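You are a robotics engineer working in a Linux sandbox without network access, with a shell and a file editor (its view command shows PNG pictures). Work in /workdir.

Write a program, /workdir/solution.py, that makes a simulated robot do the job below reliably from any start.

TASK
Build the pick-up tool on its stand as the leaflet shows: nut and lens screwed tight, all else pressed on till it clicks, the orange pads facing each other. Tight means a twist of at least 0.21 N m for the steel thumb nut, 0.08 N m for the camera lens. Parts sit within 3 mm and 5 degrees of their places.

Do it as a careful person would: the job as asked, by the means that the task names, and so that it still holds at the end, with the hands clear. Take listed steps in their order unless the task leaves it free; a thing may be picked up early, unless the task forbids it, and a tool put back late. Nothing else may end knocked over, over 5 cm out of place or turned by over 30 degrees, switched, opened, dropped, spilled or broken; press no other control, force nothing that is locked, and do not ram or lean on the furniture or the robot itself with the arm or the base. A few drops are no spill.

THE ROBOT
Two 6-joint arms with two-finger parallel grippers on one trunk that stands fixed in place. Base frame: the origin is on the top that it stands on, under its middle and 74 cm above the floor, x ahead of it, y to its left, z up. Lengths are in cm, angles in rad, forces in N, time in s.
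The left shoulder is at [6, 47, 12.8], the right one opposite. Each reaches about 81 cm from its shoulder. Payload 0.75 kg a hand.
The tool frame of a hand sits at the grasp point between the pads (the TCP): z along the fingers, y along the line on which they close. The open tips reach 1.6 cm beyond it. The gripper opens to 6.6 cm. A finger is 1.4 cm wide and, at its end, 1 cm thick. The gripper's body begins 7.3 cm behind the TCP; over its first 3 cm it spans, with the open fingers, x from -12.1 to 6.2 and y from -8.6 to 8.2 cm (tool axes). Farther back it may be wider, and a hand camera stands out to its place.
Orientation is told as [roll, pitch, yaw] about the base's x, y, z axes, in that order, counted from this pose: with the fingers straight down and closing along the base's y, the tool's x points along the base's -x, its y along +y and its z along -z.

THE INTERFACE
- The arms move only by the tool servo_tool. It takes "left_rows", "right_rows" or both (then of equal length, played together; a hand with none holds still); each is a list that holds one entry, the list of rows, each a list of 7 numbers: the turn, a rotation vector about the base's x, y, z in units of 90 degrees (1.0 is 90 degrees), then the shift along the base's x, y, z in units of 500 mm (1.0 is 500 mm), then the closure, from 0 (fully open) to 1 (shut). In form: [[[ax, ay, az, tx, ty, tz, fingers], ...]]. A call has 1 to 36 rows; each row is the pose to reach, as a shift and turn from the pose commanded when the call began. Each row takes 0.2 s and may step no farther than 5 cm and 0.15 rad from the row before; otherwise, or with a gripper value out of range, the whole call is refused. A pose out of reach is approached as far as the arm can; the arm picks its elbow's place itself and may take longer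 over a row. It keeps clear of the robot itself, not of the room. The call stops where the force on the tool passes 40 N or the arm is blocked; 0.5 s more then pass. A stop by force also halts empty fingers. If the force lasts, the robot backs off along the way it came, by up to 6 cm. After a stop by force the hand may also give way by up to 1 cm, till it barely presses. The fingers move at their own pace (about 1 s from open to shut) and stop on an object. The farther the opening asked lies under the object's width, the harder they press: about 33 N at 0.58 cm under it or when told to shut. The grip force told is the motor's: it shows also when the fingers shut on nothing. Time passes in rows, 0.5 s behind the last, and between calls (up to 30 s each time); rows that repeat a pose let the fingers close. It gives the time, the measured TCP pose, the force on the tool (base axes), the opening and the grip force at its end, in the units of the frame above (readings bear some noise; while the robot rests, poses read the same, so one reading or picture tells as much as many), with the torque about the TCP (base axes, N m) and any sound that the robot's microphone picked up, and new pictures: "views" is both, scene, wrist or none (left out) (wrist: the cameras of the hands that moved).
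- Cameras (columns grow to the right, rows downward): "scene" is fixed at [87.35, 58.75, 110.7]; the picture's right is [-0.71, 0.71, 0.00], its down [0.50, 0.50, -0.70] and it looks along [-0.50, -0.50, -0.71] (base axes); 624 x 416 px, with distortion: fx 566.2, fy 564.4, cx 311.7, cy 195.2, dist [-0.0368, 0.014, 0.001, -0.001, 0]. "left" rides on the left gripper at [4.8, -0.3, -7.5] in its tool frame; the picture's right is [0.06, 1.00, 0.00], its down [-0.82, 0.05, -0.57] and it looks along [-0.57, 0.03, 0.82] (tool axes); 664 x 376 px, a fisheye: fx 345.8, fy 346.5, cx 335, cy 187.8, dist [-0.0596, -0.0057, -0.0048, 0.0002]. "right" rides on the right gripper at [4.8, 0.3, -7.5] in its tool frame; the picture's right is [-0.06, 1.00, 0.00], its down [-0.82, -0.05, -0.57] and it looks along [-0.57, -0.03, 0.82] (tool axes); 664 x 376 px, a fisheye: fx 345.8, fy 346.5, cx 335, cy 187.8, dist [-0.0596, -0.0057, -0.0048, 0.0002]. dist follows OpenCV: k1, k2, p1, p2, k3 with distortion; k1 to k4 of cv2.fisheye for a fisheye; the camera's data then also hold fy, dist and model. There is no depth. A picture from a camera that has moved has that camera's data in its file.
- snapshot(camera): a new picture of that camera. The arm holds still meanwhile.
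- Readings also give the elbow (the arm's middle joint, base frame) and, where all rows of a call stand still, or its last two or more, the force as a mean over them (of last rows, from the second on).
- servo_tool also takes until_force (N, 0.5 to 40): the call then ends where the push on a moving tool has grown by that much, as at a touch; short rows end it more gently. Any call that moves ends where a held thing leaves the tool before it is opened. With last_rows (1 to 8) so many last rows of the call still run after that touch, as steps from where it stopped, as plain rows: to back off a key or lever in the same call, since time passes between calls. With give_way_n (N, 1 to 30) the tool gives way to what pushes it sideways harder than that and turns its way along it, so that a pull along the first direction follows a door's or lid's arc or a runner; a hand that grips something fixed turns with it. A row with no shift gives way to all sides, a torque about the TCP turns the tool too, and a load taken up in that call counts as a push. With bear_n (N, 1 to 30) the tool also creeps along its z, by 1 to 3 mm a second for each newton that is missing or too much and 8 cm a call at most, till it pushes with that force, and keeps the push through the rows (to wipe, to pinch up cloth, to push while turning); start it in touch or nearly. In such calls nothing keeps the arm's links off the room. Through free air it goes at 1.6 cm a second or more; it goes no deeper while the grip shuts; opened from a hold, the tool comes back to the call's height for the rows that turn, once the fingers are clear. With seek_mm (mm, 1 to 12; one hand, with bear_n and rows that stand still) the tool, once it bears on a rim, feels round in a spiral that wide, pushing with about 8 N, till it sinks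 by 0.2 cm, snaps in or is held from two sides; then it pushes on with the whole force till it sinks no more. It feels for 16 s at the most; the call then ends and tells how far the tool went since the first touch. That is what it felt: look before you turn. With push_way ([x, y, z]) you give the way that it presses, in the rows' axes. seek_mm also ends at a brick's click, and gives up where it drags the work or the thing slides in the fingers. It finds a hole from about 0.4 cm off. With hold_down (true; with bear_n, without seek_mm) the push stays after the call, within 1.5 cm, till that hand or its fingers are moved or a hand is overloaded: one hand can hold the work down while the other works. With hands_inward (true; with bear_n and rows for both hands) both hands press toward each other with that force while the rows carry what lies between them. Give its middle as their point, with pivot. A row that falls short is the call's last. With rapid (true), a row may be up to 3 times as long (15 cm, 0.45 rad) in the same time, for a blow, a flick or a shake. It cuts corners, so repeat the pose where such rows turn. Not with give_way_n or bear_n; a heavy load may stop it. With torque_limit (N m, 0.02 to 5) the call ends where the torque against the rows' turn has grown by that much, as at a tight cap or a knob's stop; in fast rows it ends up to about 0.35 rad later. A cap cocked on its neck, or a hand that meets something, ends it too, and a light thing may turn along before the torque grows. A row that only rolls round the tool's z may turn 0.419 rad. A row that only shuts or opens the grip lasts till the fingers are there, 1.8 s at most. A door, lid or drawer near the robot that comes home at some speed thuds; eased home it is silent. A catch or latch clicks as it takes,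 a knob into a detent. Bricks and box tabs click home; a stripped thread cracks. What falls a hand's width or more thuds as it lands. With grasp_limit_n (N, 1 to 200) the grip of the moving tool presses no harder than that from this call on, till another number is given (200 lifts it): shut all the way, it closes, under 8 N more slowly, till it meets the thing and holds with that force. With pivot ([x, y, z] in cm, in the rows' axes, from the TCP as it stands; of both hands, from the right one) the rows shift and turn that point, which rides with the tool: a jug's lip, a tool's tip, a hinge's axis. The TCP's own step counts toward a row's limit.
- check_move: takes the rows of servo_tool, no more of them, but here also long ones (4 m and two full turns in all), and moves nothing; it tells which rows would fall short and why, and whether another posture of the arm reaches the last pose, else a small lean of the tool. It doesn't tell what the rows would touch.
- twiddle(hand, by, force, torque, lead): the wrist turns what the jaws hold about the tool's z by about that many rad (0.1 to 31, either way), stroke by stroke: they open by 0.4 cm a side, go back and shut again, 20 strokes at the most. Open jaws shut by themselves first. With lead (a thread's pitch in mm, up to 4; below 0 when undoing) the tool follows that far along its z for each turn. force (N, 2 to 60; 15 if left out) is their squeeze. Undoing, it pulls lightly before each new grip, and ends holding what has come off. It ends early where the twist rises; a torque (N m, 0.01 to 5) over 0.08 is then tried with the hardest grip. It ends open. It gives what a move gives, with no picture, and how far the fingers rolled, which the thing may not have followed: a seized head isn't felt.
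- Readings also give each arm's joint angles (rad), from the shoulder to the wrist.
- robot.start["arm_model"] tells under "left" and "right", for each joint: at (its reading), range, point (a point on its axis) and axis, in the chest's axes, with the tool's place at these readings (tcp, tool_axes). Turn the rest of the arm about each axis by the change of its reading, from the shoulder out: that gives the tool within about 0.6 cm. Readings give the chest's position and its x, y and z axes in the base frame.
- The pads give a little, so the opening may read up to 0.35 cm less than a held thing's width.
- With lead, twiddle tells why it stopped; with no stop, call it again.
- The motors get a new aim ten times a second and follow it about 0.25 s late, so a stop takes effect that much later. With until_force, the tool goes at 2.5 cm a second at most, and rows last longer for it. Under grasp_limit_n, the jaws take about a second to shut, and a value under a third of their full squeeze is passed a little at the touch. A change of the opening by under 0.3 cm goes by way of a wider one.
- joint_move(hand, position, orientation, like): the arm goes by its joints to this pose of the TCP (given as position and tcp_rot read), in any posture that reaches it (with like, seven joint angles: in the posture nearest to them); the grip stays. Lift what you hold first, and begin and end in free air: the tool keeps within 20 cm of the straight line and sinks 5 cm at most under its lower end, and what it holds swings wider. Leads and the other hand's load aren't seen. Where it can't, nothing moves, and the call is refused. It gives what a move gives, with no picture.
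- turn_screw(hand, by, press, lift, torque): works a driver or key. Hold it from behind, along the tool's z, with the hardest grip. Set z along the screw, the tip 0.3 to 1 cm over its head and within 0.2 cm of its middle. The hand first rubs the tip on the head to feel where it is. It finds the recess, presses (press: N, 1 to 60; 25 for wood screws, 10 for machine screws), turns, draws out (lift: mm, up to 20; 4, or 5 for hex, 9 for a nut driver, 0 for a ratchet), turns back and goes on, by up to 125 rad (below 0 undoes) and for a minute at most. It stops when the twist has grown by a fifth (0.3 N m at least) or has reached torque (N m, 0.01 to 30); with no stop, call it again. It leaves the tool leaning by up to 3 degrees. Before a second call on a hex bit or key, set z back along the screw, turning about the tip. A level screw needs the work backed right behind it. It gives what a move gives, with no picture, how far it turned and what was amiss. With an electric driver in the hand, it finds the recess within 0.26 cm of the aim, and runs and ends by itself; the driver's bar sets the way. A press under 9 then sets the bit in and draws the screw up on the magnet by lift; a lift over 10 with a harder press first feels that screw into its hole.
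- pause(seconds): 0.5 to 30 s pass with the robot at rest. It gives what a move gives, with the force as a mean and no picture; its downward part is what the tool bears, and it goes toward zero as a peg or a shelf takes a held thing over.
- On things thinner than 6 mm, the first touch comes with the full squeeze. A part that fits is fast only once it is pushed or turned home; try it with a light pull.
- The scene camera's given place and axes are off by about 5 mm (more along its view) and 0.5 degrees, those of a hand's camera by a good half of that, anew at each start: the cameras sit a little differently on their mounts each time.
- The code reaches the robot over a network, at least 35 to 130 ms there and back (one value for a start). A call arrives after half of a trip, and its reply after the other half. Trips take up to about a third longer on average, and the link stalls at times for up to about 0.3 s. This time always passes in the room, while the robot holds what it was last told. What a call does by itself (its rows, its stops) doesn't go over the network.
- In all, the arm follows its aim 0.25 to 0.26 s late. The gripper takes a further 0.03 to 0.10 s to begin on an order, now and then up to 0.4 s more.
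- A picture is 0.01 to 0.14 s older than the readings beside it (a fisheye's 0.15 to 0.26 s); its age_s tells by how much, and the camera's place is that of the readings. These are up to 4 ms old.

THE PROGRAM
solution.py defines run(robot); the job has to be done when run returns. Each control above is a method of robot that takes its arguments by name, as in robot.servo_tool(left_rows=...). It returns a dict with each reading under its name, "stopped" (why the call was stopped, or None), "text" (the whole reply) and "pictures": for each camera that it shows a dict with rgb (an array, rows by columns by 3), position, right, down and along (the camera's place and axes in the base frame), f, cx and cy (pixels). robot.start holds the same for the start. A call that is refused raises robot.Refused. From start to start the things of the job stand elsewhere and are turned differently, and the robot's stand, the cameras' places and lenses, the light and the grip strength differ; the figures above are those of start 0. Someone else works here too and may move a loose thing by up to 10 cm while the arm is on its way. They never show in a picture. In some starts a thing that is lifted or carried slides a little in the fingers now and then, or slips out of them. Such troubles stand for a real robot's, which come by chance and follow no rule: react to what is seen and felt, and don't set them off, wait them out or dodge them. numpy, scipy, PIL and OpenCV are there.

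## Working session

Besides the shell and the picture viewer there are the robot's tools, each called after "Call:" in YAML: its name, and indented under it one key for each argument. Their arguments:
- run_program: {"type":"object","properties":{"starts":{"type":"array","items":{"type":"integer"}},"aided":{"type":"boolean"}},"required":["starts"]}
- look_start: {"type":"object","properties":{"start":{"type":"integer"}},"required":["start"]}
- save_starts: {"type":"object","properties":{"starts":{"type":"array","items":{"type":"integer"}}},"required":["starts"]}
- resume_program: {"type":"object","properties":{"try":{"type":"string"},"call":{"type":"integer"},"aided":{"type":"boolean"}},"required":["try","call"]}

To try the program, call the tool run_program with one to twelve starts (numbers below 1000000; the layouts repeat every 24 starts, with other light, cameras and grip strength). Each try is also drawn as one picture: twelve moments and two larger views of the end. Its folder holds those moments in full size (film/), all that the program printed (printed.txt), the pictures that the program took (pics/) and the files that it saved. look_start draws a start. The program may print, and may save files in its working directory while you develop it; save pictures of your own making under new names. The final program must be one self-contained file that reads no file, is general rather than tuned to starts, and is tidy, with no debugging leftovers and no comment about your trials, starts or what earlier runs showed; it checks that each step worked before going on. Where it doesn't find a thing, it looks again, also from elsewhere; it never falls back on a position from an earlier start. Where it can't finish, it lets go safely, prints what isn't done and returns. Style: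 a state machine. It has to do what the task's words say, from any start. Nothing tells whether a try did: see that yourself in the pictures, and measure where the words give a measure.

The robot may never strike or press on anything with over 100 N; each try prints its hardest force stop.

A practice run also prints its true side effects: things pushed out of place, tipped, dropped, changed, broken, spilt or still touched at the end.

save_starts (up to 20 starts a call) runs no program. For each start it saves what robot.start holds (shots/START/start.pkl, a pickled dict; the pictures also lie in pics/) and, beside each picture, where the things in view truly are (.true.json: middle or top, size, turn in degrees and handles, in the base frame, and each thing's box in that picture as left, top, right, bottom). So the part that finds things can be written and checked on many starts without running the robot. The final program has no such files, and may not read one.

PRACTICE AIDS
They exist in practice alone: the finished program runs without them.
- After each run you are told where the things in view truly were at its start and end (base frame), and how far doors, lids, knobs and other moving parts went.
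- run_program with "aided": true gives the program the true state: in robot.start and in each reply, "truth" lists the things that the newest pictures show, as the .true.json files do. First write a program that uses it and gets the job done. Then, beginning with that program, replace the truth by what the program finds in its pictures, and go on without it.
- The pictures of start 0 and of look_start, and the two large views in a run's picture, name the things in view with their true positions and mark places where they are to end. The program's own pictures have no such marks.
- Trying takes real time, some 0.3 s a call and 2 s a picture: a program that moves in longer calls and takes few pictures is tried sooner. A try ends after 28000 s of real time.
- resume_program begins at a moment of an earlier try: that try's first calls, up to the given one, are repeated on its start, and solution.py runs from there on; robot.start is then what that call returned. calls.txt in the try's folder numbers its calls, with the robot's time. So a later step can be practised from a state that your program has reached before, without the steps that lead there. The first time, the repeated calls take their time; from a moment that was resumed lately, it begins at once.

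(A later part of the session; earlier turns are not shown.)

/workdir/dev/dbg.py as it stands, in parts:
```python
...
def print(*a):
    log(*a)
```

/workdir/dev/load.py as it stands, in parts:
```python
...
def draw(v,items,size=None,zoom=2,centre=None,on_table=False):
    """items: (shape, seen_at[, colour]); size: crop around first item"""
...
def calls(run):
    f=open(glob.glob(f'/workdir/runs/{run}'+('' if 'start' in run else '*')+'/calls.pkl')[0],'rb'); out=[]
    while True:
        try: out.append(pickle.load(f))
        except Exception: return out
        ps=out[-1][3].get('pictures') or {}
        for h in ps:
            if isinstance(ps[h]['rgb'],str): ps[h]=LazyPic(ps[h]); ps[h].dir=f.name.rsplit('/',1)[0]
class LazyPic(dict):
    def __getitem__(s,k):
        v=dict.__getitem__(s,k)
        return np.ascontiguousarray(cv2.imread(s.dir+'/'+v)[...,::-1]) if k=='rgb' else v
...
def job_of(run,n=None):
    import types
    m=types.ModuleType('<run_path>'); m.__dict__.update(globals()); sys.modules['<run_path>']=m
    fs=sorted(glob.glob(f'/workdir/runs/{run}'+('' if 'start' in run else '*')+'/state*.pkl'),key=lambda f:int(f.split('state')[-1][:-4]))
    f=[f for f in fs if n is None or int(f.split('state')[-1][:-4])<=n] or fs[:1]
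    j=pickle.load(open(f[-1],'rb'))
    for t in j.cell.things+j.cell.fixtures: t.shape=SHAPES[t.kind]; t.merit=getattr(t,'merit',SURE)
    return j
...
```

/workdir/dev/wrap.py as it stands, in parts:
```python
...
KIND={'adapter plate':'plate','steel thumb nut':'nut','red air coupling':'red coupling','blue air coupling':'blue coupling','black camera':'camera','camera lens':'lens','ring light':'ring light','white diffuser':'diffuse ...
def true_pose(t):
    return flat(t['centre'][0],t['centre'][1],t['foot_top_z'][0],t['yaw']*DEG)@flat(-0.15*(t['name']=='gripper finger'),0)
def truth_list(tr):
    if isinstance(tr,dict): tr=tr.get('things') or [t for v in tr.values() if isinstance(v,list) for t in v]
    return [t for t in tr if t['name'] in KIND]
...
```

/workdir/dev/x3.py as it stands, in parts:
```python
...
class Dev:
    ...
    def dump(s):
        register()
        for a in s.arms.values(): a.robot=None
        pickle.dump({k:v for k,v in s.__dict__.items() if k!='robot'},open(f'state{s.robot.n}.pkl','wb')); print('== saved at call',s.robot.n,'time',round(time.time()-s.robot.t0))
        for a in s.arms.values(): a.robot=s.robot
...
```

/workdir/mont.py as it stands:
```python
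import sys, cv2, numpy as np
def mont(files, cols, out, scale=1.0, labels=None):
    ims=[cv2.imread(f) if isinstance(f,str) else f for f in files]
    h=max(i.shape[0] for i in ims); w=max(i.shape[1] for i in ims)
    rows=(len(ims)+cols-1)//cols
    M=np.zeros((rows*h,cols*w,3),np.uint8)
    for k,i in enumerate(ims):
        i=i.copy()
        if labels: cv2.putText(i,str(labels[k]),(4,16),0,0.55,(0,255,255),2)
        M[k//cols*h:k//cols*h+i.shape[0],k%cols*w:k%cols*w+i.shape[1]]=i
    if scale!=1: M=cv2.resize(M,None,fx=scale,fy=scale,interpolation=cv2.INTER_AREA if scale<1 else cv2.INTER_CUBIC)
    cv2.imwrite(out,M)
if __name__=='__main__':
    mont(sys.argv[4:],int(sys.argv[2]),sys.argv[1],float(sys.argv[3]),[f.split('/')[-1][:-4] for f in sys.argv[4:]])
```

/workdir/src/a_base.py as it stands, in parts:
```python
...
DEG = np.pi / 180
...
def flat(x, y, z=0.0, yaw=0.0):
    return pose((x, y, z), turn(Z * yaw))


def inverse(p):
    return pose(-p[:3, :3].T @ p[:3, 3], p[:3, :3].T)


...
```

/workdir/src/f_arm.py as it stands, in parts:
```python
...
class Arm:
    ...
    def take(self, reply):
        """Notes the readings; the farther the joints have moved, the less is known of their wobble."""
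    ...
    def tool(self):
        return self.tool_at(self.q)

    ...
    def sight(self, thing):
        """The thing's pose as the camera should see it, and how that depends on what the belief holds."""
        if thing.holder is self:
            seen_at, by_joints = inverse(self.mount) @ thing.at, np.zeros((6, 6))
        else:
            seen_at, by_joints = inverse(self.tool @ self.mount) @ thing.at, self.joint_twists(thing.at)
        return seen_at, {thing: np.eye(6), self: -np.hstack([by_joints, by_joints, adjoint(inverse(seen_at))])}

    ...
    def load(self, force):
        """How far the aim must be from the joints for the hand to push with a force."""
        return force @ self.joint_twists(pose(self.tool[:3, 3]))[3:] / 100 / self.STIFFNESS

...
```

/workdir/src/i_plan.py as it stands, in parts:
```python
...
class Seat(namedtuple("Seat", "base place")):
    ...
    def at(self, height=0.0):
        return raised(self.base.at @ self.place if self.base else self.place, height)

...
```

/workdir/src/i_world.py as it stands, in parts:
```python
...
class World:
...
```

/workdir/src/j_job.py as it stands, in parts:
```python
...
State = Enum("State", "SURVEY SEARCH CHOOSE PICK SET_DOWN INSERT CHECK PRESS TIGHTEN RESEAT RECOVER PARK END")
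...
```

View /workdir/v/m1.png

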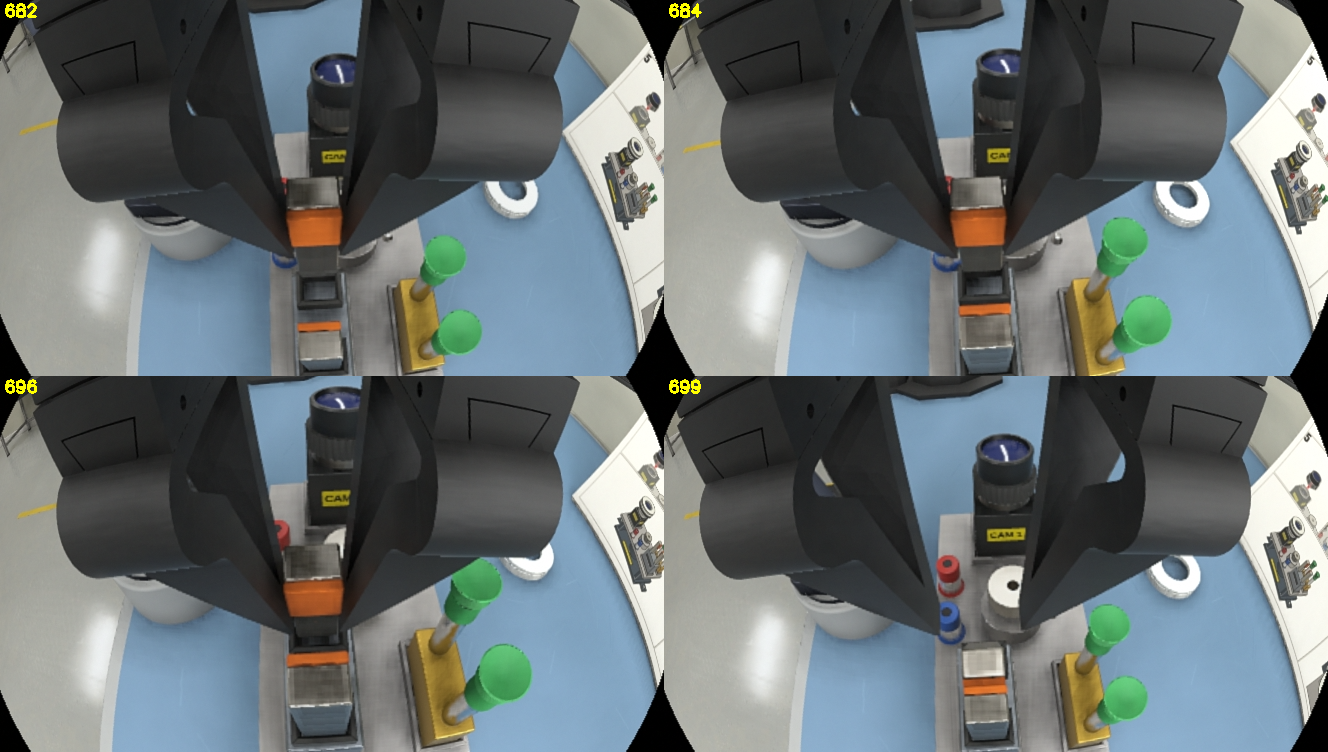

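View /workdir/v/m.png

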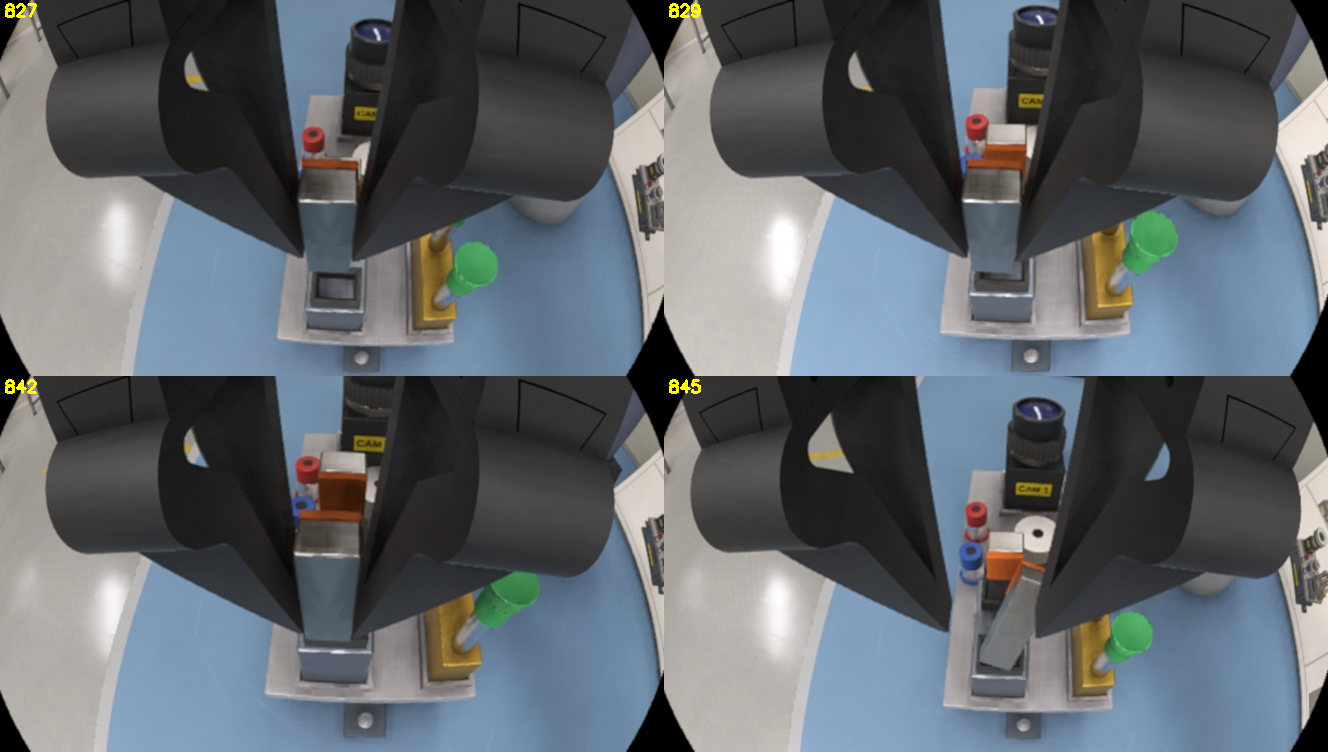

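```bash
cd /workdir; cat src/c_view.py; cat src/e_belief.py
```

```text
# ----------------------------------------------------------------------------------------
# Pictures, and fitting a model's edges to them
# ----------------------------------------------------------------------------------------


class Lens:
    """The fisheye model of a hand's camera."""

    def __init__(self, picture):
        self.focal = np.array([picture["f"], picture["fy"]], float)
        self.centre = np.array([picture["cx"], picture["cy"]], float)
        self.dist = np.array(picture["dist"], float)
        self.height, self.width = picture["rgb"].shape[:2]
        self.angles = np.linspace(0, 1.25, 600)
        self.radii = self._radius(self.angles)
        self.grid = np.dstack(np.meshgrid(np.arange(self.width), np.arange(self.height))).astype(float)
        self.grid_rays = self.rays(self.grid)

    def _radius(self, angle):
        s = angle * angle
        k = self.dist
        return angle * (1 + s * (k[0] + s * (k[1] + s * (k[2] + s * k[3]))))

    def project(self, points):
        r = np.hypot(points[..., 0], points[..., 1]) + 1e-12
        scale = self._radius(np.minimum(np.arctan2(r, points[..., 2]), 1.4)) / r
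        return points[..., :2] * scale[..., None] * self.focal + self.centre

    def rays(self, pixels):
        d = (np.asarray(pixels, float) - self.centre) / self.focal
        r = np.hypot(d[..., 0], d[..., 1]) + 1e-12
        angle = np.interp(r, self.radii, self.angles)
        return np.concatenate([d * (np.sin(angle) / r)[..., None], np.cos(angle)[..., None]], -1)


def sample(image, pixels, how=cv2.INTER_LINEAR):
    """The image's values at an array of pixel positions; zero outside it."""
    rows = np.asarray(pixels, np.float32).reshape(-1, 2)
    padded = np.zeros((-(-max(len(rows), 1) // 256) * 256, 2), np.float32)
    padded[:len(rows)] = rows
    values = cv2.remap(image, padded.reshape(-1, 256, 2), None, how)
    return values.reshape(len(padded), -1)[:len(rows)].reshape(np.shape(pixels)[:-1] + image.shape[2:])


class View:
    """One picture of a hand's camera, with its colours scaled so that the bench has a set colour."""

    FINGER = [[(0.55, -0.03, 1.65), (-0.6, -0.03, 1.65), (0.55, 0.15, 1.65), (-0.9, -0.03, -6.5),
               (0.9, 3.3, -3.8), (0.9, 3.3, -7.0), (1.3, 0.0, -7.0)],
              [(1.3, 0.7, -3.6), (2.0, 0.7, -3.9), (2.9, 0.7, -5.2), (1.3, 3.2, -3.6), (2.0, 2.6, -3.9),
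               (2.9, 2.3, -5.2), (2.9, 0.1, -7.4), (2.9, 4.0, -7.4), (0.9, 0.0, -6.0)]]

    def __init__(self, picture, lens, mount, opening):
        self.lens = lens
        self.clear = self._clear_part(mount, opening)
        rgb = picture["rgb"].astype(np.float32)
        some = rgb[::4, ::4][self.clear[::4, ::4] > 0]
        bluish = some[(some[:, 2] > 1.12 * some[:, 0] + 4) & (some[:, 1] > some[:, 0]) & (some[:, 1] > 70)]
        bench = np.median(bluish if len(bluish) > 200 else some, axis=0)
        self.image = rgb * (TABLE_COLOUR / bench).astype(np.float32)
        smooth = cv2.GaussianBlur(self.image, (0, 0), 0.6)
        self.slope_x = cv2.Scharr(smooth, cv2.CV_32F, 1, 0, scale=1 / 32)
        self.slope_y = cv2.Scharr(smooth, cv2.CV_32F, 0, 1, scale=1 / 32)

    def _clear_part(self, mount, opening):
        """The part of the picture that neither the fingers nor the lens's rim hide."""
        lens = self.lens
        clear = (lens.grid_rays[..., 2] > np.cos(1.03)).astype(np.uint8)
        share = np.linspace(0, 1, 8)[:, None, None, None]
        for side in (-1, 1):
            for corners in self.FINGER:
                corners = apply(inverse(mount), (np.array(corners) + (0, opening / 2, 0)) * (1, side, 1))
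                pixels = lens.project(corners[:, None] * share + corners * (1 - share)).reshape(-1, 2)
                cv2.fillConvexPoly(clear, cv2.convexHull(pixels.round().astype(np.int32)), 0)
        return cv2.erode(clear, np.ones((7, 7), np.uint8), borderValue=0)


class Outline:
    """The edge points of a shape that a view can see, with the colour step expected across each."""

    def __init__(self, view, shape, seen_at, hiders=(), on_table=False, up=Z):
        lens = view.lens
        back = inverse(seen_at)
        eye = back[:3, 3]
        points, along = shape.edges(eye)
        local = apply(seen_at, points)
        pixels = lens.project(local)
        keep = sample(view.clear, pixels, cv2.INTER_NEAREST) > 0
        points, along, local, pixels = points[keep], along[keep], local[keep], pixels[keep]
        distance = np.linalg.norm(local, axis=1)
        keep = shape.cast(eye, unit(points - eye))[0] > distance - 0.08
        stretch = lens.project(local + 0.01 * along @ seen_at[:3, :3].T) - pixels
        normals = unit(stretch)[:, ::-1] * (1, -1)
        sides, depths, colours = [], [], []
        for side in (-1, 1):
            reach, piece, face, light = shape.shade(eye, lens.rays(pixels + side * 1.2 * normals) @ seen_at[:3, :3], up)
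            colours.append(np.where(np.isfinite(reach)[:, None], blend(FACE_COLOURS[shape.material[piece]], light), TABLE_COLOUR))
            sides.append(np.where(np.isfinite(reach), shape.material[piece] * 3 + face, -1))
            depths.append(np.minimum(reach, 1e3))
            for other, other_at in hiders:
                rays = lens.rays(pixels + side * 3 * normals) @ other_at[:3, :3]
                keep &= other.cast(inverse(other_at)[:3, 3], rays)[0] > distance
        keep &= (sides[0] != sides[1]) | (np.abs(depths[0] - depths[1]) > 1)
        known = (sides[0] // 3 != sides[1] // 3) & (on_table | (np.minimum(*sides) >= 0))
        contrast = (colours[1] - colours[0]) * known[:, None]
        self.contrast = (unit(contrast) * (np.linalg.norm(contrast, axis=1, keepdims=True) > 60))[keep]
        self.weight = np.minimum(np.linalg.norm(stretch, axis=1) * 100 * shape.step / 4, 1)[keep]
        self.points, self.pixels, self.normals = points[keep], pixels[keep], normals[keep]

    def strength(self, view, shifts):
        """How strong a matching edge the picture has at each point, for each shift of the points."""
        at = self.pixels[:, None] + shifts
        slope = (sample(view.slope_x, at) * self.normals[:, :1, None]
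                 + sample(view.slope_y, at) * self.normals[:, 1:, None])
        size = np.linalg.norm(slope, axis=2)
        agree = np.einsum("nsc,nc->ns", slope, self.contrast) / (size + 1e-6)
        agree = np.where(self.contrast.any(1)[:, None], np.clip(0.6 + agree, 0.1, 1), 1)
        return size * agree * (sample(view.clear, at, cv2.INTER_NEAREST) > 0)


def pixel_jacobian(lens, seen_at, points):
    """How the points' pixels move with a twist of the shape."""
    local = apply(seen_at, points)
    pixels = lens.project(local)
    by_shift = np.stack([(lens.project(local + 1e-4 * seen_at[:3, k]) - pixels) / 1e-4 for k in range(3)], 2)
    return np.concatenate([np.cross(points[:, None], by_shift), by_shift], 2)


class Fit:
    """A shape's pose in a camera's frame, refined on the picture's edges from a guess with a covariance."""

    NOISE = 1.2

    def __init__(self, view, shape, guess, doubt, search=0, hiders=(), on_table=False, start=None, up=Z):
        self.view, self.guess, self.prior = view, guess, np.linalg.inv(doubt)
        self.seen_at = guess if start is None else start
        self.information, self.pull, self.support, self.count = np.zeros((6, 6)), np.zeros(6), 0.0, 0.0
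        for stage, widths in enumerate([()] * bool(search) + [(4, 3, 2.5, 2), (2, 1.5, 1.2, 1), (1, 0.8, 0.7, 0.7)]):
            self.outline = Outline(view, shape, self.seen_at, hiders, on_table, up)
            if len(self.outline.points) < 8:
                self.support = 0.0
                return
            if widths:
                self._refine(widths)
            else:
                self._search(search)
        self.doubt = np.linalg.inv(self.prior + self.information)

    def _search(self, reach):
        """Slides the whole outline over the picture and takes the best place."""
        outline = self.outline
        steps = np.arange(-reach, reach + 0.1, 1.5)
        shifts = np.dstack(np.meshgrid(steps, steps)).reshape(-1, 2)
        few = np.linspace(0, len(outline.points) - 1, min(160, len(outline.points))).astype(int)
        for name in ("points", "pixels", "normals", "contrast", "weight"):
            setattr(outline, name, getattr(outline, name)[few])
        strength = outline.strength(self.view, shifts)
        score = outline.weight @ (strength / (strength + 8))
        best = shifts[np.argmax(score * (1 - 0.15 * (shifts ** 2).sum(1) / reach ** 2))]
        jacobian = pixel_jacobian(self.view.lens, self.seen_at, outline.points).reshape(-1, 6) / np.sqrt(len(few))
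        wanted = np.tile(best, len(few)) / np.sqrt(len(few))
        step = np.linalg.solve(jacobian.T @ jacobian + self.prior, jacobian.T @ wanted)
        self.seen_at = moved(self.seen_at, step)

    def _refine(self, widths):
        outline, lens = self.outline, self.view.lens
        offsets = np.arange(-2.5 * widths[0] - 1, 2.5 * widths[0] + 1.1, 0.5)
        profile = outline.strength(self.view, outline.normals[:, None] * offsets[:, None])
        before, here, after = profile[:, :-2], profile[:, 1:-1], profile[:, 2:]
        peak = (here > before) & (here >= after) & (here > 1.5)
        place = offsets[1:-1] + 0.25 * (before - after) / np.minimum(before - 2 * here + after, -1e-6) * peak
        worth = peak * here ** 2 / (here ** 2 + 6.0 ** 2)
        for width in widths:
            jacobian = np.einsum("nk,nkj->nj", outline.normals, pixel_jacobian(lens, self.seen_at, outline.points))
            now = ((lens.project(apply(self.seen_at, outline.points)) - outline.pixels) * outline.normals).sum(1)
            miss = place - now[:, None]
            belief = worth * np.exp(-0.5 * (miss / width) ** 2)
            total = belief.sum(1) + 1e-9
            weight = outline.weight * total / (total + 0.25)
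            residual = (belief * miss).sum(1) / total
            scaled = jacobian.T * weight / max(self.NOISE, width) ** 2
            self.information = scaled @ jacobian
            step = np.linalg.solve(self.information + self.prior,
                                   scaled @ residual + self.prior @ twist_between(self.seen_at, self.guess))
            self.pull = scaled @ residual - self.information @ step
            self.seen_at = moved(self.seen_at, step)
        self.count = outline.weight.sum()
        self.support = outline.weight @ belief.max(1) / self.count
# ----------------------------------------------------------------------------------------
# What is believed about the arms' errors and the things' poses: one Kalman filter
# ----------------------------------------------------------------------------------------


class Belief:
    def __init__(self):
        self.cov = np.zeros((0, 0))
        self.slots = {}

    def reset(self, owner, cov):
        """Forgets all about an owner's errors but this covariance."""
        if owner not in self.slots:
            self.slots[owner] = np.arange(len(cov)) + len(self.cov)
            self.cov = np.pad(self.cov, (0, len(cov)))
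        self.evolve(owner, np.zeros(len(cov)), cov)

    def evolve(self, owner, kept, noise):
        slot = self.slots[owner]
        self.cov[slot] *= kept[:, None]
        self.cov[:, slot] *= kept
        self.cov[np.ix_(slot, slot)] += noise

    def forget(self, owner):
        gone = self.slots.pop(owner)
        self.cov = np.delete(np.delete(self.cov, gone, 0), gone, 1)
        self.slots = {other: slot - len(gone) * (slot[0] > gone[0]) for other, slot in self.slots.items()}

    def doubt(self, jacobians):
        slot, jacobian = self._stack(jacobians)
        return jacobian @ self.cov[np.ix_(slot, slot)] @ jacobian.T

    def learn(self, jacobians, information, pull):
        """Takes in a measurement, given as its information matrix and its pull on the prediction."""
        slot, jacobian = self._stack(jacobians)
        cross = self.cov[:, slot] @ jacobian.T
        gain = cross @ np.linalg.inv(np.eye(len(pull)) + information @ jacobian @ cross[slot])
        self.cov -= gain @ information @ cross.T
        self.cov = (self.cov + self.cov.T) / 2
        change = gain @ pull
        for owner, slot in self.slots.items():
            owner.correct(change[slot])

    def _stack(self, jacobians):
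        return np.concatenate([self.slots[owner] for owner in jacobians]), np.hstack(list(jacobians.values()))


class Thing:
    """A part or a fixture. Its pose is in the base frame, or in the tool frame of the arm that holds it.

    Its base is the thing that it has been put on, if any; its support the share of its edges that were last seen.
    """

    def __init__(self, kind, at, base=None):
        self.kind, self.at, self.base, self.shape = kind, at, base, SHAPES[kind]
        self.holder, self.evidence, self.merit, self.support = None, 0.0, SURE, 0.0

    def correct(self, twist):
        self.at = moved(self.at, twist)

    def stack(self):
        """The things that this one stands on, from the lowest up, and itself."""
        return (self.base.stack() if self.base else []) + [self]

    def footprint(self):
        """An upright shape that encloses the thing, and its pose."""
        if self.at[2, 2] > 0.95:
            return self.shape, self.at
        axis = self.at[:2, 2] if self.at[2, 2] > -0.9 else self.at[:2, 0]
        level = flat(*self.at[:2, 3], 0, np.arctan2(axis[1], axis[0]))
        corners = apply(inverse(level) @ self.at, self.shape.corners)
        low, high = corners.min(0), corners.max(0)
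        return Shape(box("black", *(high - low)[:2], 0, high[2], *(high + low)[:2] / 2), 9), level


def gap(a, b):
    """The distance between the circles that enclose two things' feet."""
    return np.linalg.norm((a.at - b.at)[:2, 3]) - a.shape.radius - b.shape.radius
```

```bash
cd /workdir; cat > dev/rp.py <<'E'
# replay: runs the real Job code from a saved state on the recorded replies
if 'Job' not in globals(): exec(open('/workdir/dev/load.py').read())
cv2.setNumThreads(1)
class Done(BaseException): pass
class Rep:
    class Refused(Exception): pass
    def __init__(s,C,n,end): s.C={c[0]:c for c in C}; s.n=n; s.end=end; s.truth=None; s.start=C[0][3]
    def __getattr__(s,name):
        def call(**kw):
            n=s.n+1
            if name=='check_move':
                if n in s.C and s.C[n][1]==name: s.n=n; return s.C[n][3]
                return {'text':'every row is in reach'}
            while n<=s.end and (n not in s.C or s.C[n][1]=='check_move'): n+=1
            if n>s.end or s.C[n][1]!=name: raise Done(f'{n} {name} vs {s.C.get(n,(0,0))[1]}')
            s.n=n; r=s.C[n][3]
            if name=='snapshot': s.rgb=r['pictures'][kw['camera']]['rgb']; s.truth=r.get('truth')
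            return r
        return call
_look=Arm.look
def look(a):
    v=_look(a); v.rgb=a.robot.rgb; v.n=a.robot.n; return v
Arm.look=look
def states(run): return sorted(int(f.split('state')[-1][:-4]) for f in glob.glob(f'/workdir/runs/{run}/state*.pkl'))
def play(run,end,C=None,frm=None):
    n=max(k for k in states(run) if k<(frm or end)); j=job_of(run,n); R=Rep(C or calls(run),n,end)
    for o in j.cell.arms+[j.cell]: o.robot=R
    try: j.run(State.CHOOSE)
    except Done as e: j.why=str(e)
    return j,R
E
cat > dev/w3.py <<'E'
exec(open('/workdir/dev/rp.py').read())
run=sys.argv[1]; ns=[int(a) for a in sys.argv[2:]]; ims=[];names=[]
_obs=World.observe
def obs(s,a,loose=()):
    pre={t:a.sight(t)[0] for t in s.things}; off=a.offsets+a.wobble
    sh=_obs(s,a,loose); v=sh.view
    print(v.n,' '.join(f'{t.kind[:4]}:{t.support*100:.0f}' for t in s.things if t.support),'doff',((a.offsets+a.wobble-off)/DEG).round(2))
    if v.n in ns:
        items=[(t.shape,a.sight(t)[0],(0,255,0) if t.holder else (0,0,255)) for t in sorted(s.things,key=lambda t:t.holder is None) if t.support]
        im=draw(v,items,zoom=3); H,W=im.shape[:2]; ims.append(im[H//2-330:H//2+470,W//2-330:W//2+330]); names.append(v.n)
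    return sh
World.observe=obs
j,R=play(run,max(ns),frm=min(ns)); print(j.why)
mont(ims,3,'/workdir/v/m.png',.8,names)
E
python3 dev/w3.py 047_start85 820 827 829
```

```text
810 servo_tool vs snapshotTraceback (most recent call last):
  File "/workdir/dev/w3.py", line 14, in <module>
    mont(ims,3,'/workdir/v/m.png',.8,names)
    ~~~~^^^^^^^^^^^^^^^^^^^^^^^^^^^^^^^^^^^
  File "/workdir/mont.py", line 4, in mont
    h=max(i.shape[0] for i in ims); w=max(i.shape[1] for i in ims)
ValueError: max() iterable argument is empty
```

View /workdir/v/m.png

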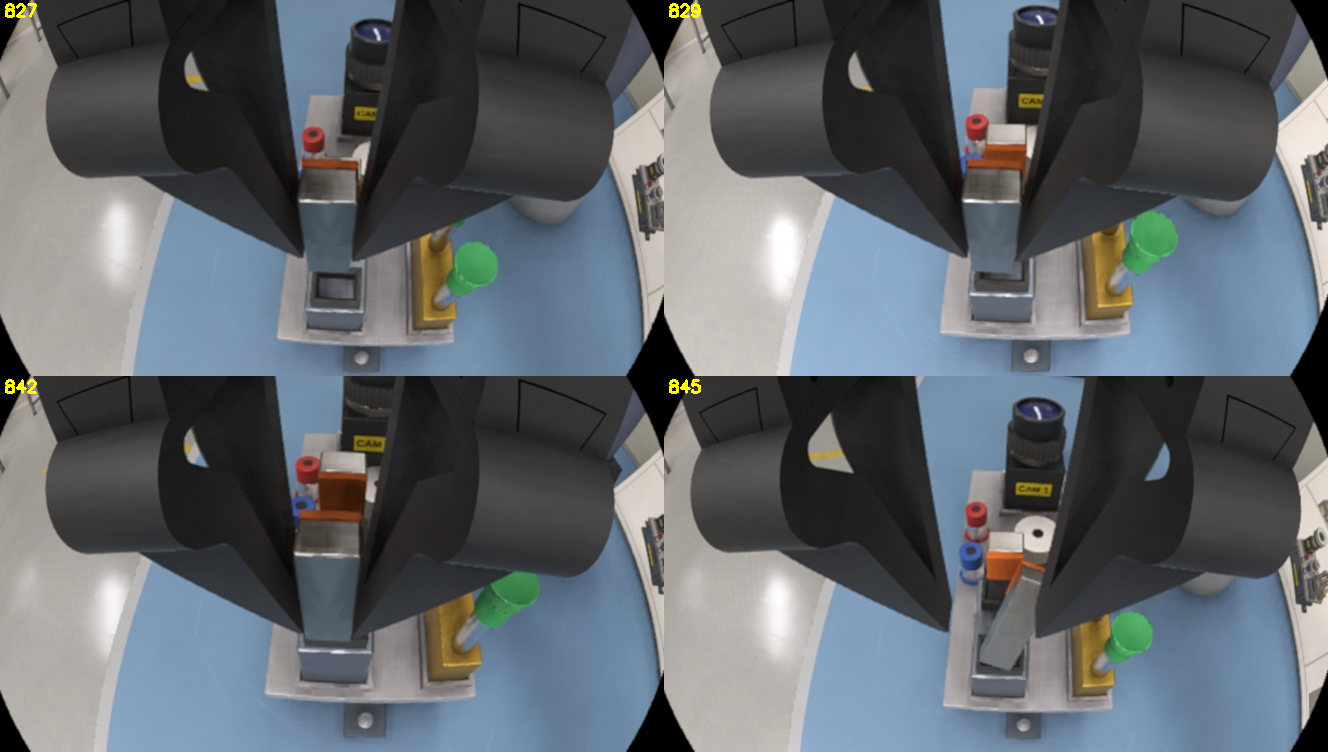

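```bash
cd /workdir; python3 - <<'E'
s=open('dev/rp.py').read()
s=s.replace("    for o in j.cell.arms+[j.cell]: o.robot=R\n","    while R.C.get(R.n+1,(0,0))[1] in('snapshot','check_move'): R.n+=1\n    for o in j.cell.arms+[j.cell]: o.robot=R\n    j.cell.allowed=lambda *a:True\n    if R.C[n][1]!='x': pass\n".replace("    if R.C[n][1]!='x': pass\n",""))
open('dev/rp.py','w').write(s)
E
python3 dev/w3.py 047_start85 820 827 829
```

```text
817 rest:59 fing:65 doff [-0.05 -0.05 -0.07 -0.03  0.13  0.23]
820 rest:38 fing:70 doff [-0.01 -0.01 -0.01 -0.07  0.02 -0.  ]
827 vacu:35 red :21 plat:29 stan:60 cup:15 cup:12 fing:80 lens:33 grip:38 doff [-0.12 -0.07 -0.15 -0.55 -0.37 -0.11]
829 vacu:21 red :7 plat:23 stan:61 cup:11 fing:74 fing:56 lens:31 grip:29 came:42 doff [-0.04  0.02 -0.03 -0.15 -0.27 -0.07]
830 servo_tool vs servo_tool
```

View /workdir/v/m.png

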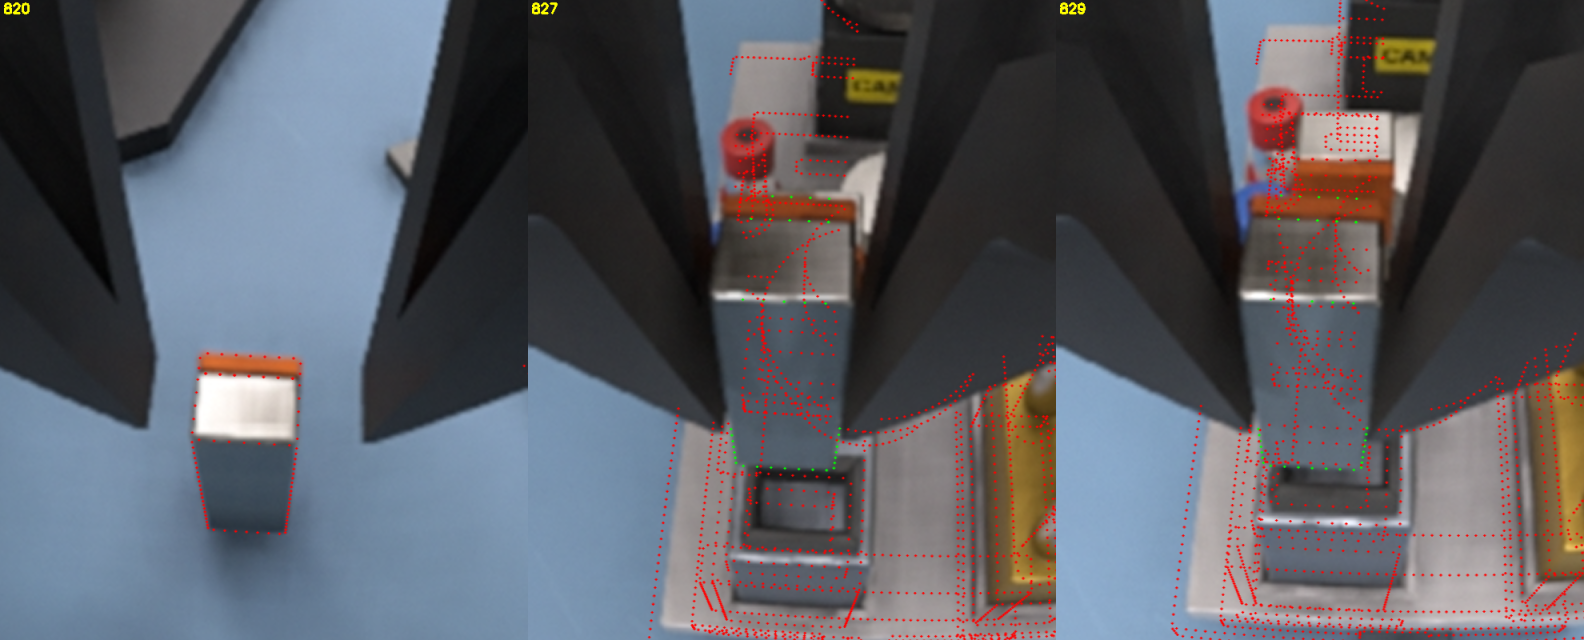

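```bash
cd /workdir; awk -F'[][ ]' '$2>=820 && $2<=900' runs/047_start90/log.txt | cut -c1-260; echo; awk -F'[][ ]' '$2>=690 && $2<=800' runs/047_start93/log.txt | cut -c1-260
```

```text
[821 929s]  sink True  19.2/18 17.9/6 15.4/5 14.2/5 12.0/1 9.2/7 7.6/3 5.8/7 2.9/7 0.3/5 xy [-0.4 -0.3]
[822 929s]  see red :82 nut:57 plat:58 cup:87 diff:84 blue:81 vacu:51 grip:64 stan:6 SLID [-1.84  0.11  1.02] [-0.42  1.6   0.01]
[822 929s]  inserted None [-1.6 -0.2 -2.1  1.5  1.1 -0. ] grip 3.5
[825 933s]  see red :85 nut:53 plat:59 cup:72 diff:79 blue:82 vacu:60 grip:69 stan:7 
[825 933s] CHECK cup PRESS sup0.72 [-0.8  0.1 -2.5 -2.4 -0.5 -0.1] true [16.1, -13.9] z10.5 yaw120.0 tilt0
[835 946s]  sink False  14.8/16 13.5/8 11.4/3 8.3/6 7.8/3 7.8/3 7.8/3 7.8/4 7.8/3 xy [0.3 0.1]
[842 954s]   ! pop 
[843 956s]  press 21  11.8/3 11.8/3 11.8/2 11.8/4 11.7/5 11.8/8 11.8/7 11.6/12 11.7/11 xy [1.1 0.2]
[847 961s]  see red :86 nut:50 plat:68 cup:73 diff:78 blue:85 cup:69 vacu:73 grip:63 
[847 961s] CHECK cup PRESS sup0.73 [-0.9  0.1 -2.9 -2.2 -0.9 -0.1] true [16.1, -13.8] z10.5 yaw121.0 tilt0
[859 978s]  sink False  16.8/20 14.7/2 13.4/6 11.5/2 9.6/7 8.3/3 8.1/3 8.1/2 8.1/4 8.1/4 8.2/5 xy [-0.1  0.5]
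[867 988s]  press 21  12.2/5 12.1/6 12.1/6 12.1/6 12.1/7 12.0/6 12.0/6 12.0/6 12.1/6 xy [0.1 0.6]
[871 994s]  see red :82 nut:48 plat:67 cup:75 diff:76 blue:84 cup:69 vacu:72 grip:65 
[871 994s] Trouble: the cup does not sit in its place.
[871 994s] CHECK cup SEARCH sup0.75 [-1.1  0.  -3.3 -2.2 -0.8 -0.1] true [16.1, -13.8] z10.5 yaw121.0 tilt0
[871 994s] == state870 real 1864s RESEAT (0s)
[873 994s] RESEAT 6 vacuum block [ 16. -12.] r c5.8 w1.81 -89/-0>-89/-0
[876 1001s]  see plat:78 cup:70 cup:68 vacu:72 rest:47 grip:67 
[876 1001s]  merit vacuum block 0.99
[879 1006s]  see plat:67 cup:76 blue:85 cup:70 vacu:71 rest:49 grip:58 
[879 1006s]  merit vacuum block 0.99
[883 1017s]   ! snap 
[883 1017s]  sink True SNAP 3.5/0 3.5/0 3.1/3 xy [ 0.3 -0.1]
[884 1018s]   ! pop 
[885 1021s]  reseated True
[885 1021s] == state885 real 1904s RESEAT (0s)
[887 1021s] RESEAT 6 vacuum block [ 16. -12.] r c7.0 w5.01 0/0>0/0
[890 1026s]  see came:58 nut:79 plat:74 lens:55 fing:76 cup:66 diff:78 cup:69 vacu:79 rest:54 stan:60 
[890 1026s]  merit vacuum block 1.18
[893 1031s]  see came:49 nut:84 plat:69 lens:53 fing:71 cup:76 diff:83 cup:78 vacu:76 rest:53 stan:41 
[893 1031s]  merit vacuum block 1.16
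[895 1039s]   ! pop 

[691 974s]  see fing:75 rest:53 
[691 974s]  merit finger 1.31
[694 979s]  see fing:72 rest:63 
[694 979s]  merit finger 1.29
[701 994s]  see red :71 vacu:70 lens:54 cup:69 fing:71 came:51 grip:63 stan:21 cup:43 plat:55 
[703 997s]  see nut:87 vacu:57 lens:56 cup:68 fing:80 fing:78 came:60 grip:53 stan:22 plat:59 
[716 1011s]  sink True  20.9/32 20.3/23 16.7/9 15.3/3 13.5/10 12.4/6 8.1/17 7.9/19 7.2/7 5.8/16 4.3/13 2.7/11 1.4/12 -2.0/7 xy [0.  0.7]
[717 1011s]  see vacu:57 lens:50 cup:54 fing:79 fing:48 came:62 grip:55 stan:11 plat:58 SLID [-2.81  0.32 -4.47] [-0.15  7.01  0.07]
[717 1011s] Trouble: the finger does not go in.
[723 1018s]  see vacu:67 lens:55 cup:65 fing:61 came:64 grip:58 stan:5 cup:29 plat:63 SLID [-1.51  0.21  1.24] [ 0.43 -0.35  0.02]
[725 1021s]  see vacu:58 lens:61 cup:52 fing:80 fing:62 came:61 grip:45 stan:13 plat:63 
[736 1033s]  sink True  18.9/10 18.6/12 15.2/13 13.7/12 12.6/6 10.3/10 6.9/15 5.0/5 3.4/4 2.4/11 1.7/10 -0.5/3 xy [-0.1 -0.3]
[737 1033s]  see vacu:55 lens:49 cup:41 fing:84 fing:67 came:44 grip:34 stan:11 plat:59 SLID [-4.85 -0.18 -0.85] [ 0.12 -2.76 -0.62]
[737 1033s] Trouble: the finger does not go in.
[743 1040s]  see vacu:63 lens:58 cup:66 fing:70 came:71 grip:50 stan:20 plat:56 
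[745 1042s]  see vacu:58 lens:61 cup:60 fing:64 came:68 grip:43 stan:11 plat:68 
[756 1054s]  sink True  23.4/46 19.8/25 17.8/11 17.8/15 15.4/6 11.5/8 10.8/5 6.9/10 5.8/8 4.3/6 1.2/15 -1.1/19 xy [ 0.  -1.9]
[757 1054s]  see nut:87 vacu:55 lens:52 cup:44 fing:80 fing:64 came:52 grip:24 stan:22 plat:59 
[757 1054s]  inserted None [-1.6  0.1 -2.6  0.4  0.7 -0.1] grip 4.5
[760 1058s]  see red :78 nut:83 vacu:63 lens:55 cup:53 fing:74 fing:31 came:65 grip:57 stan:14 blue:83 plat:60 
[760 1058s]  merit finger 0.34
[762 1060s]  see red :86 nut:82 vacu:71 lens:50 cup:66 fing:75 fing:48 came:63 grip:56 stan:12 blue:87 cup:42 plat:61 
[762 1060s] CHECK finger PRESS sup0.48 [-2.   0.6 -1.  -1.2  0.4  0.4] true [11.0, -5.8] z9.1 yaw-90.0 tilt0
[771 1074s]  sink True  12.7/4 9.1/9 8.6/3 6.9/6 4.1/7 1.5/13 0.9/6 -2.7/9 xy [ 0.3 -0.9]
[774 1077s]  press 21  1.3/9 0.3/5 -0.2/7 -1.2/14 xy [-0.2 -1.4]
[778 1083s]  see red :82 nut:84 vacu:74 lens:54 cup:60 fing:67 fing:42 came:60 grip:60 stan:17 blue:81 cup:66 plat:63 
[778 1083s]  merit finger 0.22
[780 1085s]  see red :83 nut:82 vacu:76 lens:50 cup:67 fing:76 fing:40 came:63 grip:51 stan:28 blue:81 cup:56 plat:62 
[780 1085s]  merit finger 0.22
[780 1085s] Trouble: the finger does not sit in its place.
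[780 1085s] CHECK finger SEARCH sup0.40 [-2.   0.6 -1.  -1.2  0.3  0.4] true [11.0, -5.8] z9.1 yaw-90.0 tilt0
[784 1088s]  see red :76 nut:79 vacu:68 lens:60 cup:75 fing:74 came:59 grip:52 stan:33 blue:80 cup:75 plat:65 
[784 1088s]  hints fing1.35(26,-12,0.4,t90) fing0.96(21,-12,0.0,t1)
[788 1096s]  see nut:75 vacu:65 stan:44 cup:62 plat:76 
[792 1102s]  see grip:52 stan:32 plat:55 
[792 1102s]  inspected>1.07 fing1.35(26,-12,0.3,t89) fing0.66(22,-11,0.1,t1)
```

```bash
cd /workdir; grep -v " see " runs/047_start129/log.txt | awk -F'[][ ]' '$2>=560 && $2<=930' | cut -c1-230 | tail -32; echo; grep -E "==|Trouble|!.*stop" runs/047_start91/log.txt | cut -c1-200
```

```text
[744 818s] == state542 real 1629s cup [ 23. -10.] r c34.7 w1.80 3/12>-150/12 (107s)
[747 846s]  merit cup 1.23
[750 849s]  merit cup 1.24
[769 878s]   ! snap 
[769 878s]  sink True SNAP 16.3/1 13.2/4 13.1/4 9.7/8 8.8/2 5.1/18 4.5/8 3.4/3 1.8/5 -0.7/4 xy [-0.4 -0. ]
[769 878s]  inserted None [ 0.4 -0.2 -2.2  0.1 -0.2  0.2] grip 4.6
[772 881s] CHECK cup SEARCH sup0.66 [ 0.2 -0.  -0.8 -0.3  0.1  0.1] true [16.0, -10.6] z10.5 yaw145.0 tilt0
[865 881s] == state771 real 1741s cup [  7. -36.] r c26.4 w1.82 60/28>-60/28 MOVE to [26. -2.  0.] up1.0 (47s)
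[868 900s]  merit cup 1.23
[871 906s]  merit cup 0.13
[871 906s] Trouble: the cup is not where it was.
[876 912s]  hints cup1.28(13,-43,-0.0,t0)
[900 946s]  hints cup1.27(13,-43,0.0,t0)
[912 961s]  hints cup1.27(13,-43,0.0,t0)

[68 154s] == state53 real 428s plate [12. 31.] l c7.3 w3.80 66/-0>60/-0 (22s)
[106 219s] Trouble: the plate does not go in.
[119 255s]   !  stopped in row 2 (left hand): the force on the tool passed its limit at 40 N (the readings are from after the stop)
[148 276s] == state132 real 657s plate [11. 31.] l c7.4 w3.80 20/-0>60/-0 (16s)
[224 345s] == state183 real 790s nut [-4. 14.] l c23.5 w2.75 0/12>60/12 MOVE to [24.01 -8.    0.01] up1.0 (36s)
[265 405s] == state260 real 880s nut [24. -8.] r c7.3 w2.75 -30/0>15/-0 (3s)
[384 596s]   !  stopped in row 3 (right hand): the torque grew by the amount asked
[391 610s]   !  stopped in row 14 (right hand): the torque grew by the amount asked
[397 618s]   !  stopped in row 3 (right hand): the torque grew by the amount asked
[405 622s] == state400 real 1231s blue coupling [ 21. -24.] r c7.2 w1.39 114/12>16/12 (4s)
[445 681s] == state438 real 1323s red coupling [22. -3.] l c6.3 w1.39 -34/0>46/-0 (11s)
[452 693s] Trouble: the hand did not get down to the red coupling.
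[473 722s] == state466 real 1382s red coupling [22. -3.] l c6.3 w1.39 0/-0>46/-0 (11s)
[507 764s] == state502 real 1460s vacuum block [25. 10.] l c6.5 w1.80 -100/0>-89/-0 (3s)
[542 813s] == state535 real 1537s gripper body [  6. -15.] r c9.5 w5.20 27/0>1/-0 (8s)
[577 860s] == state570 real 1616s camera [26. 38.] l c5.8 w4.02 79/-0>1/-0 (7s)
[608 896s] == state603 real 1682s lens [30.  1.] l c6.4 w3.87 54/-0>-14/-0 (2s)
[671 1006s]   !  stopped in row 7 (left hand): the torque grew by the amount asked
[682 1019s]   !  stopped in row 3 (left hand): the torque grew by the amount asked
[690 1032s]   !  stopped in row 11 (left hand): the torque grew by the amount asked
[694 1036s] == state693 real 1925s RESEAT (0s)
[730 1075s] == state708 real 1997s cup [  5. -34.] r c13.5 w1.80 90/12>-164/12 (32s)
[737 1094s]   !  right hand out of reach, approached as far as the arm can: row 2 (row 2: the arm would meet the robot's body; short by 0.5 cm and 0.017 rad) | stops so far: 1, 
[737 1094s] Trouble: the hand did not get down to the cup.
[778 1107s] == state749 real 2067s cup [  5. -34.] r c16.7 w1.80 90/12>-164/12 (28s)
[785 1126s]   !  right hand out of reach, approached as far as the arm can: row 3 (row 3: the arm would meet the robot's body; short by 0.4 cm and 0.0 rad) | stops so far: 1, th
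[785 1126s] Trouble: the hand did not get down to the cup.
[1176 1140s] == state797 real 2282s cup [  5. -34.] r c23.7 w1.80 90/12>-164/12 (184s)
[1209 1242s] == state1204 real 2342s cup [  5. -28.] r c5.9 w1.82 52/-0>61/-0 (4s)
[1235 1283s] Trouble: the cup does not go in.
[1274 1326s] == state1269 real 2469s finger [  6. -23.] r c8.9 w1.29 -156/0>0/0 (3s)
[1304 1378s] Trouble: no hand can get at the finger.
[1319 1410s] Trouble: no hand can get at the finger.
[1331 1436s] Trouble: no hand can get at the finger.
[1343 1461s] Trouble: no hand can get at the finger.
```

```bash
cd /workdir; awk -F'[][ ]' '$2>=770 && $2<=821' runs/047_start90/log.txt | cut -c1-260; echo; awk -F'[][ ]' '$2<=135' runs/047_start91/log.txt | cut -c1-260
```

```text
[770 860s]  see cup:70 rest:55 
[770 860s]  merit cup 1.33
[777 873s]  see red :60 came:62 nut:64 plat:65 lens:49 cup:57 vacu:55 grip:67 stan:80 SLID [ 0.22  0.25 -1.88] [ 4.47 -0.15 -0.13]
[779 876s]  see red :42 came:66 nut:68 plat:78 lens:46 cup:49 vacu:32 grip:63 stan:50 
[790 888s]   ! snap 
[790 888s]  sink True SNAP 21.0/30 17.8/31 16.3/5 13.2/4 13.1/1 9.7/8 8.6/2 7.6/3 3.8/10 3.0/9 1.3/10 -0.2/13 xy [ 1.3 -0.3]
[790 888s]  inserted None [-0.9 -0.9 -1.7 -0.   1.  -0.1] grip 4.3
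[793 891s]  see red :51 came:65 nut:69 plat:81 lens:50 cup:78 vacu:65 grip:63 stan:60 
[793 891s] CHECK cup SEARCH sup0.78 [-0.  -0.3 -0.7  0.1 -0.1 -0.1] true [16.1, -10.7] z10.5 yaw42.0 tilt0
[797 891s] == state792 real 1699s cup [ 34. -21.] r c5.8 w1.82 171/0>46/-0 (4s)
[800 898s]  see plat:83 cup:67 diff:42 
[800 898s]  merit cup 1.25
[803 903s]  see cup:67 
[803 903s]  merit cup 1.26
[810 916s]  see red :84 came:47 nut:81 plat:65 cup:89 diff:76 blue:81 cup:36 vacu:71 grip:66 stan:51 
[812 919s]  see red :85 nut:70 plat:58 cup:88 diff:76 blue:84 vacu:66 grip:66 stan:27 
[821 929s]  sink True  19.2/18 17.9/6 15.4/5 14.2/5 12.0/1 9.2/7 7.6/3 5.8/7 2.9/7 0.3/5 xy [-0.4 -0.3]

[28 74s] SURVEY missing ['plate', 'nut', 'stand']
[28 74s]  hints plat1.38(11,31,-0.0,t0) stan1.21(13,4,0.1,t3) plat1.05(43,14,0.2,t1) nut1.05(-4,14,-0.0,t0) nut1.03(16,24,0.6,t50) plat1.01(48,-16,0.2,t6)
[34 107s]  see diff:70 came:69 
[38 114s]  see came:63 
[38 114s]  inspected>1.07 plat1.38(11,31,0.0,t0)
[42 119s]  see red :86 vacu:78 lens:58 
[46 128s]  see vacu:76 fing:80 
[46 128s]  inspected>1.07 stan1.27(13,4,0.0,t0)
[50 136s]  see fing:74 plat:75 stan:58 
[54 143s]  see fing:53 stan:61 
[54 143s]  inspected>1.07 nut1.11(-4,14,-0.1,t0)
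[68 154s] == state53 real 428s plate [12. 31.] l c7.3 w3.80 66/-0>60/-0 (22s)
[71 161s]  see red :86 vacu:76 lens:42 fing:75 stan:71 nut:51 
[74 163s]  see red :86 vacu:69 diff:75 lens:37 fing:74 stan:70 nut:47 
[77 167s]  see diff:71 plat:74 
[77 167s]  merit plate 1.32
[80 170s]  see plat:65 
[80 170s]  merit plate 1.07
[86 180s]  see diff:71 lens:58 fing:58 plat:11 nut:46 
[88 192s]  see diff:70 lens:49 fing:63 plat:10 nut:44 
[105 219s]  sink False  22.5/68 17.5/35 15.7/24 15.6/16 14.9/11 14.8/8 8.3/11 7.5/10 7.4/9 7.4/9 7.3/9 7.2/8 5.3/17 4.8/19 4.7/20 4.6/22 4.6/22 4.5/22 xy [-0.8 -2.1]
[106 219s]  see diff:70 lens:49 fing:74 plat:6 nut:44 
[106 219s] Trouble: the plate does not go in.
[111 236s]  see diff:73 plat:12 
[119 255s]   !  stopped in row 2 (left hand): the force on the tool passed its limit at 40 N (the readings are from after the stop)
[119 255s]  sink False  10.4/78 8.2/57 6.4/32 4.2/28 2.8/15 2.0/16 2.0/16 2.0/17 xy [-1.7 -0.4]
[125 262s]  see diff:71 came:68 
[125 262s]  hints plat1.39(11,31,0.1,t0)
[129 264s]  see came:68 
[133 268s]  see  
[133 268s]  inspected>1.07 plat1.38(11,31,0.1,t0)
```

```bash
cd /workdir; cat > dev/w4.py <<'E'
# dataset of in-hand pictures
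exec(open('/workdir/dev/rp.py').read())
D=[]
for run in sorted(d.split('/')[-1] for d in glob.glob('runs/04[57]_start*')):
    C=calls(run); S=states(run); last=C[0][3]; clos={'left':0,'right':0}; jobs={}
    for n,name,kw,r in C[1:]:
        if 'left_position' in r: last=r
        if name=='servo_tool':
            for h in clos:
                if h+'_rows' in kw: clos[h]=kw[h+'_rows'][0][-1][6]
        if name=='snapshot' and r.get('truth') and clos[h:=kw['camera']]>.99 and last[h+'_gripper_width']>.5:
            k=min(S,key=lambda s:abs(s-n-12))
            if k not in jobs: jobs={k:job_of(run,k)}
            W=jobs[k].cell; a=W.arms[h=='right']; a.wobble=np.zeros(6); a.take(last); a.wobble=np.zeros(6)
            T=truth_list(r['truth'])
            if not T: continue
            t=min(T,key=lambda t:np.linalg.norm(a.tool[:3,3]-t['centre']))
            if np.linalg.norm(a.tool[:3,3]-t['centre'])>4: continue
            kind=KIND[t['name']]; at=true_pose(t)
            ref=[(w,u) for u in T for w in W.things if u is not t and w.kind==KIND[u['name']] and w.base and w.holder is None and np.hypot(*(w.at[:2,3]-u['centre'][:2]))<1.2]
            if ref: at=flat(*np.median([w.at[:3,3]-true_pose(u)[:3,3] for w,u in ref],0))@at
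            p=r['pictures'][h]
            D.append(dict(run=run,n=n,h=h,kind=kind,pic={**dict(p),'rgb':p.dir+'/'+dict.__getitem__(p,'rgb')},mount=a.mount,opening=a.opening,tool=a.tool,at=inverse(a.tool)@at,tilt=t['tilt']))
    print(run,len(D),flush=True)
pickle.dump(D,open('v/held.pkl','wb'))
E
timeout 580 python3 dev/w4.py | tail -1
```

```text
047_start95 788
```

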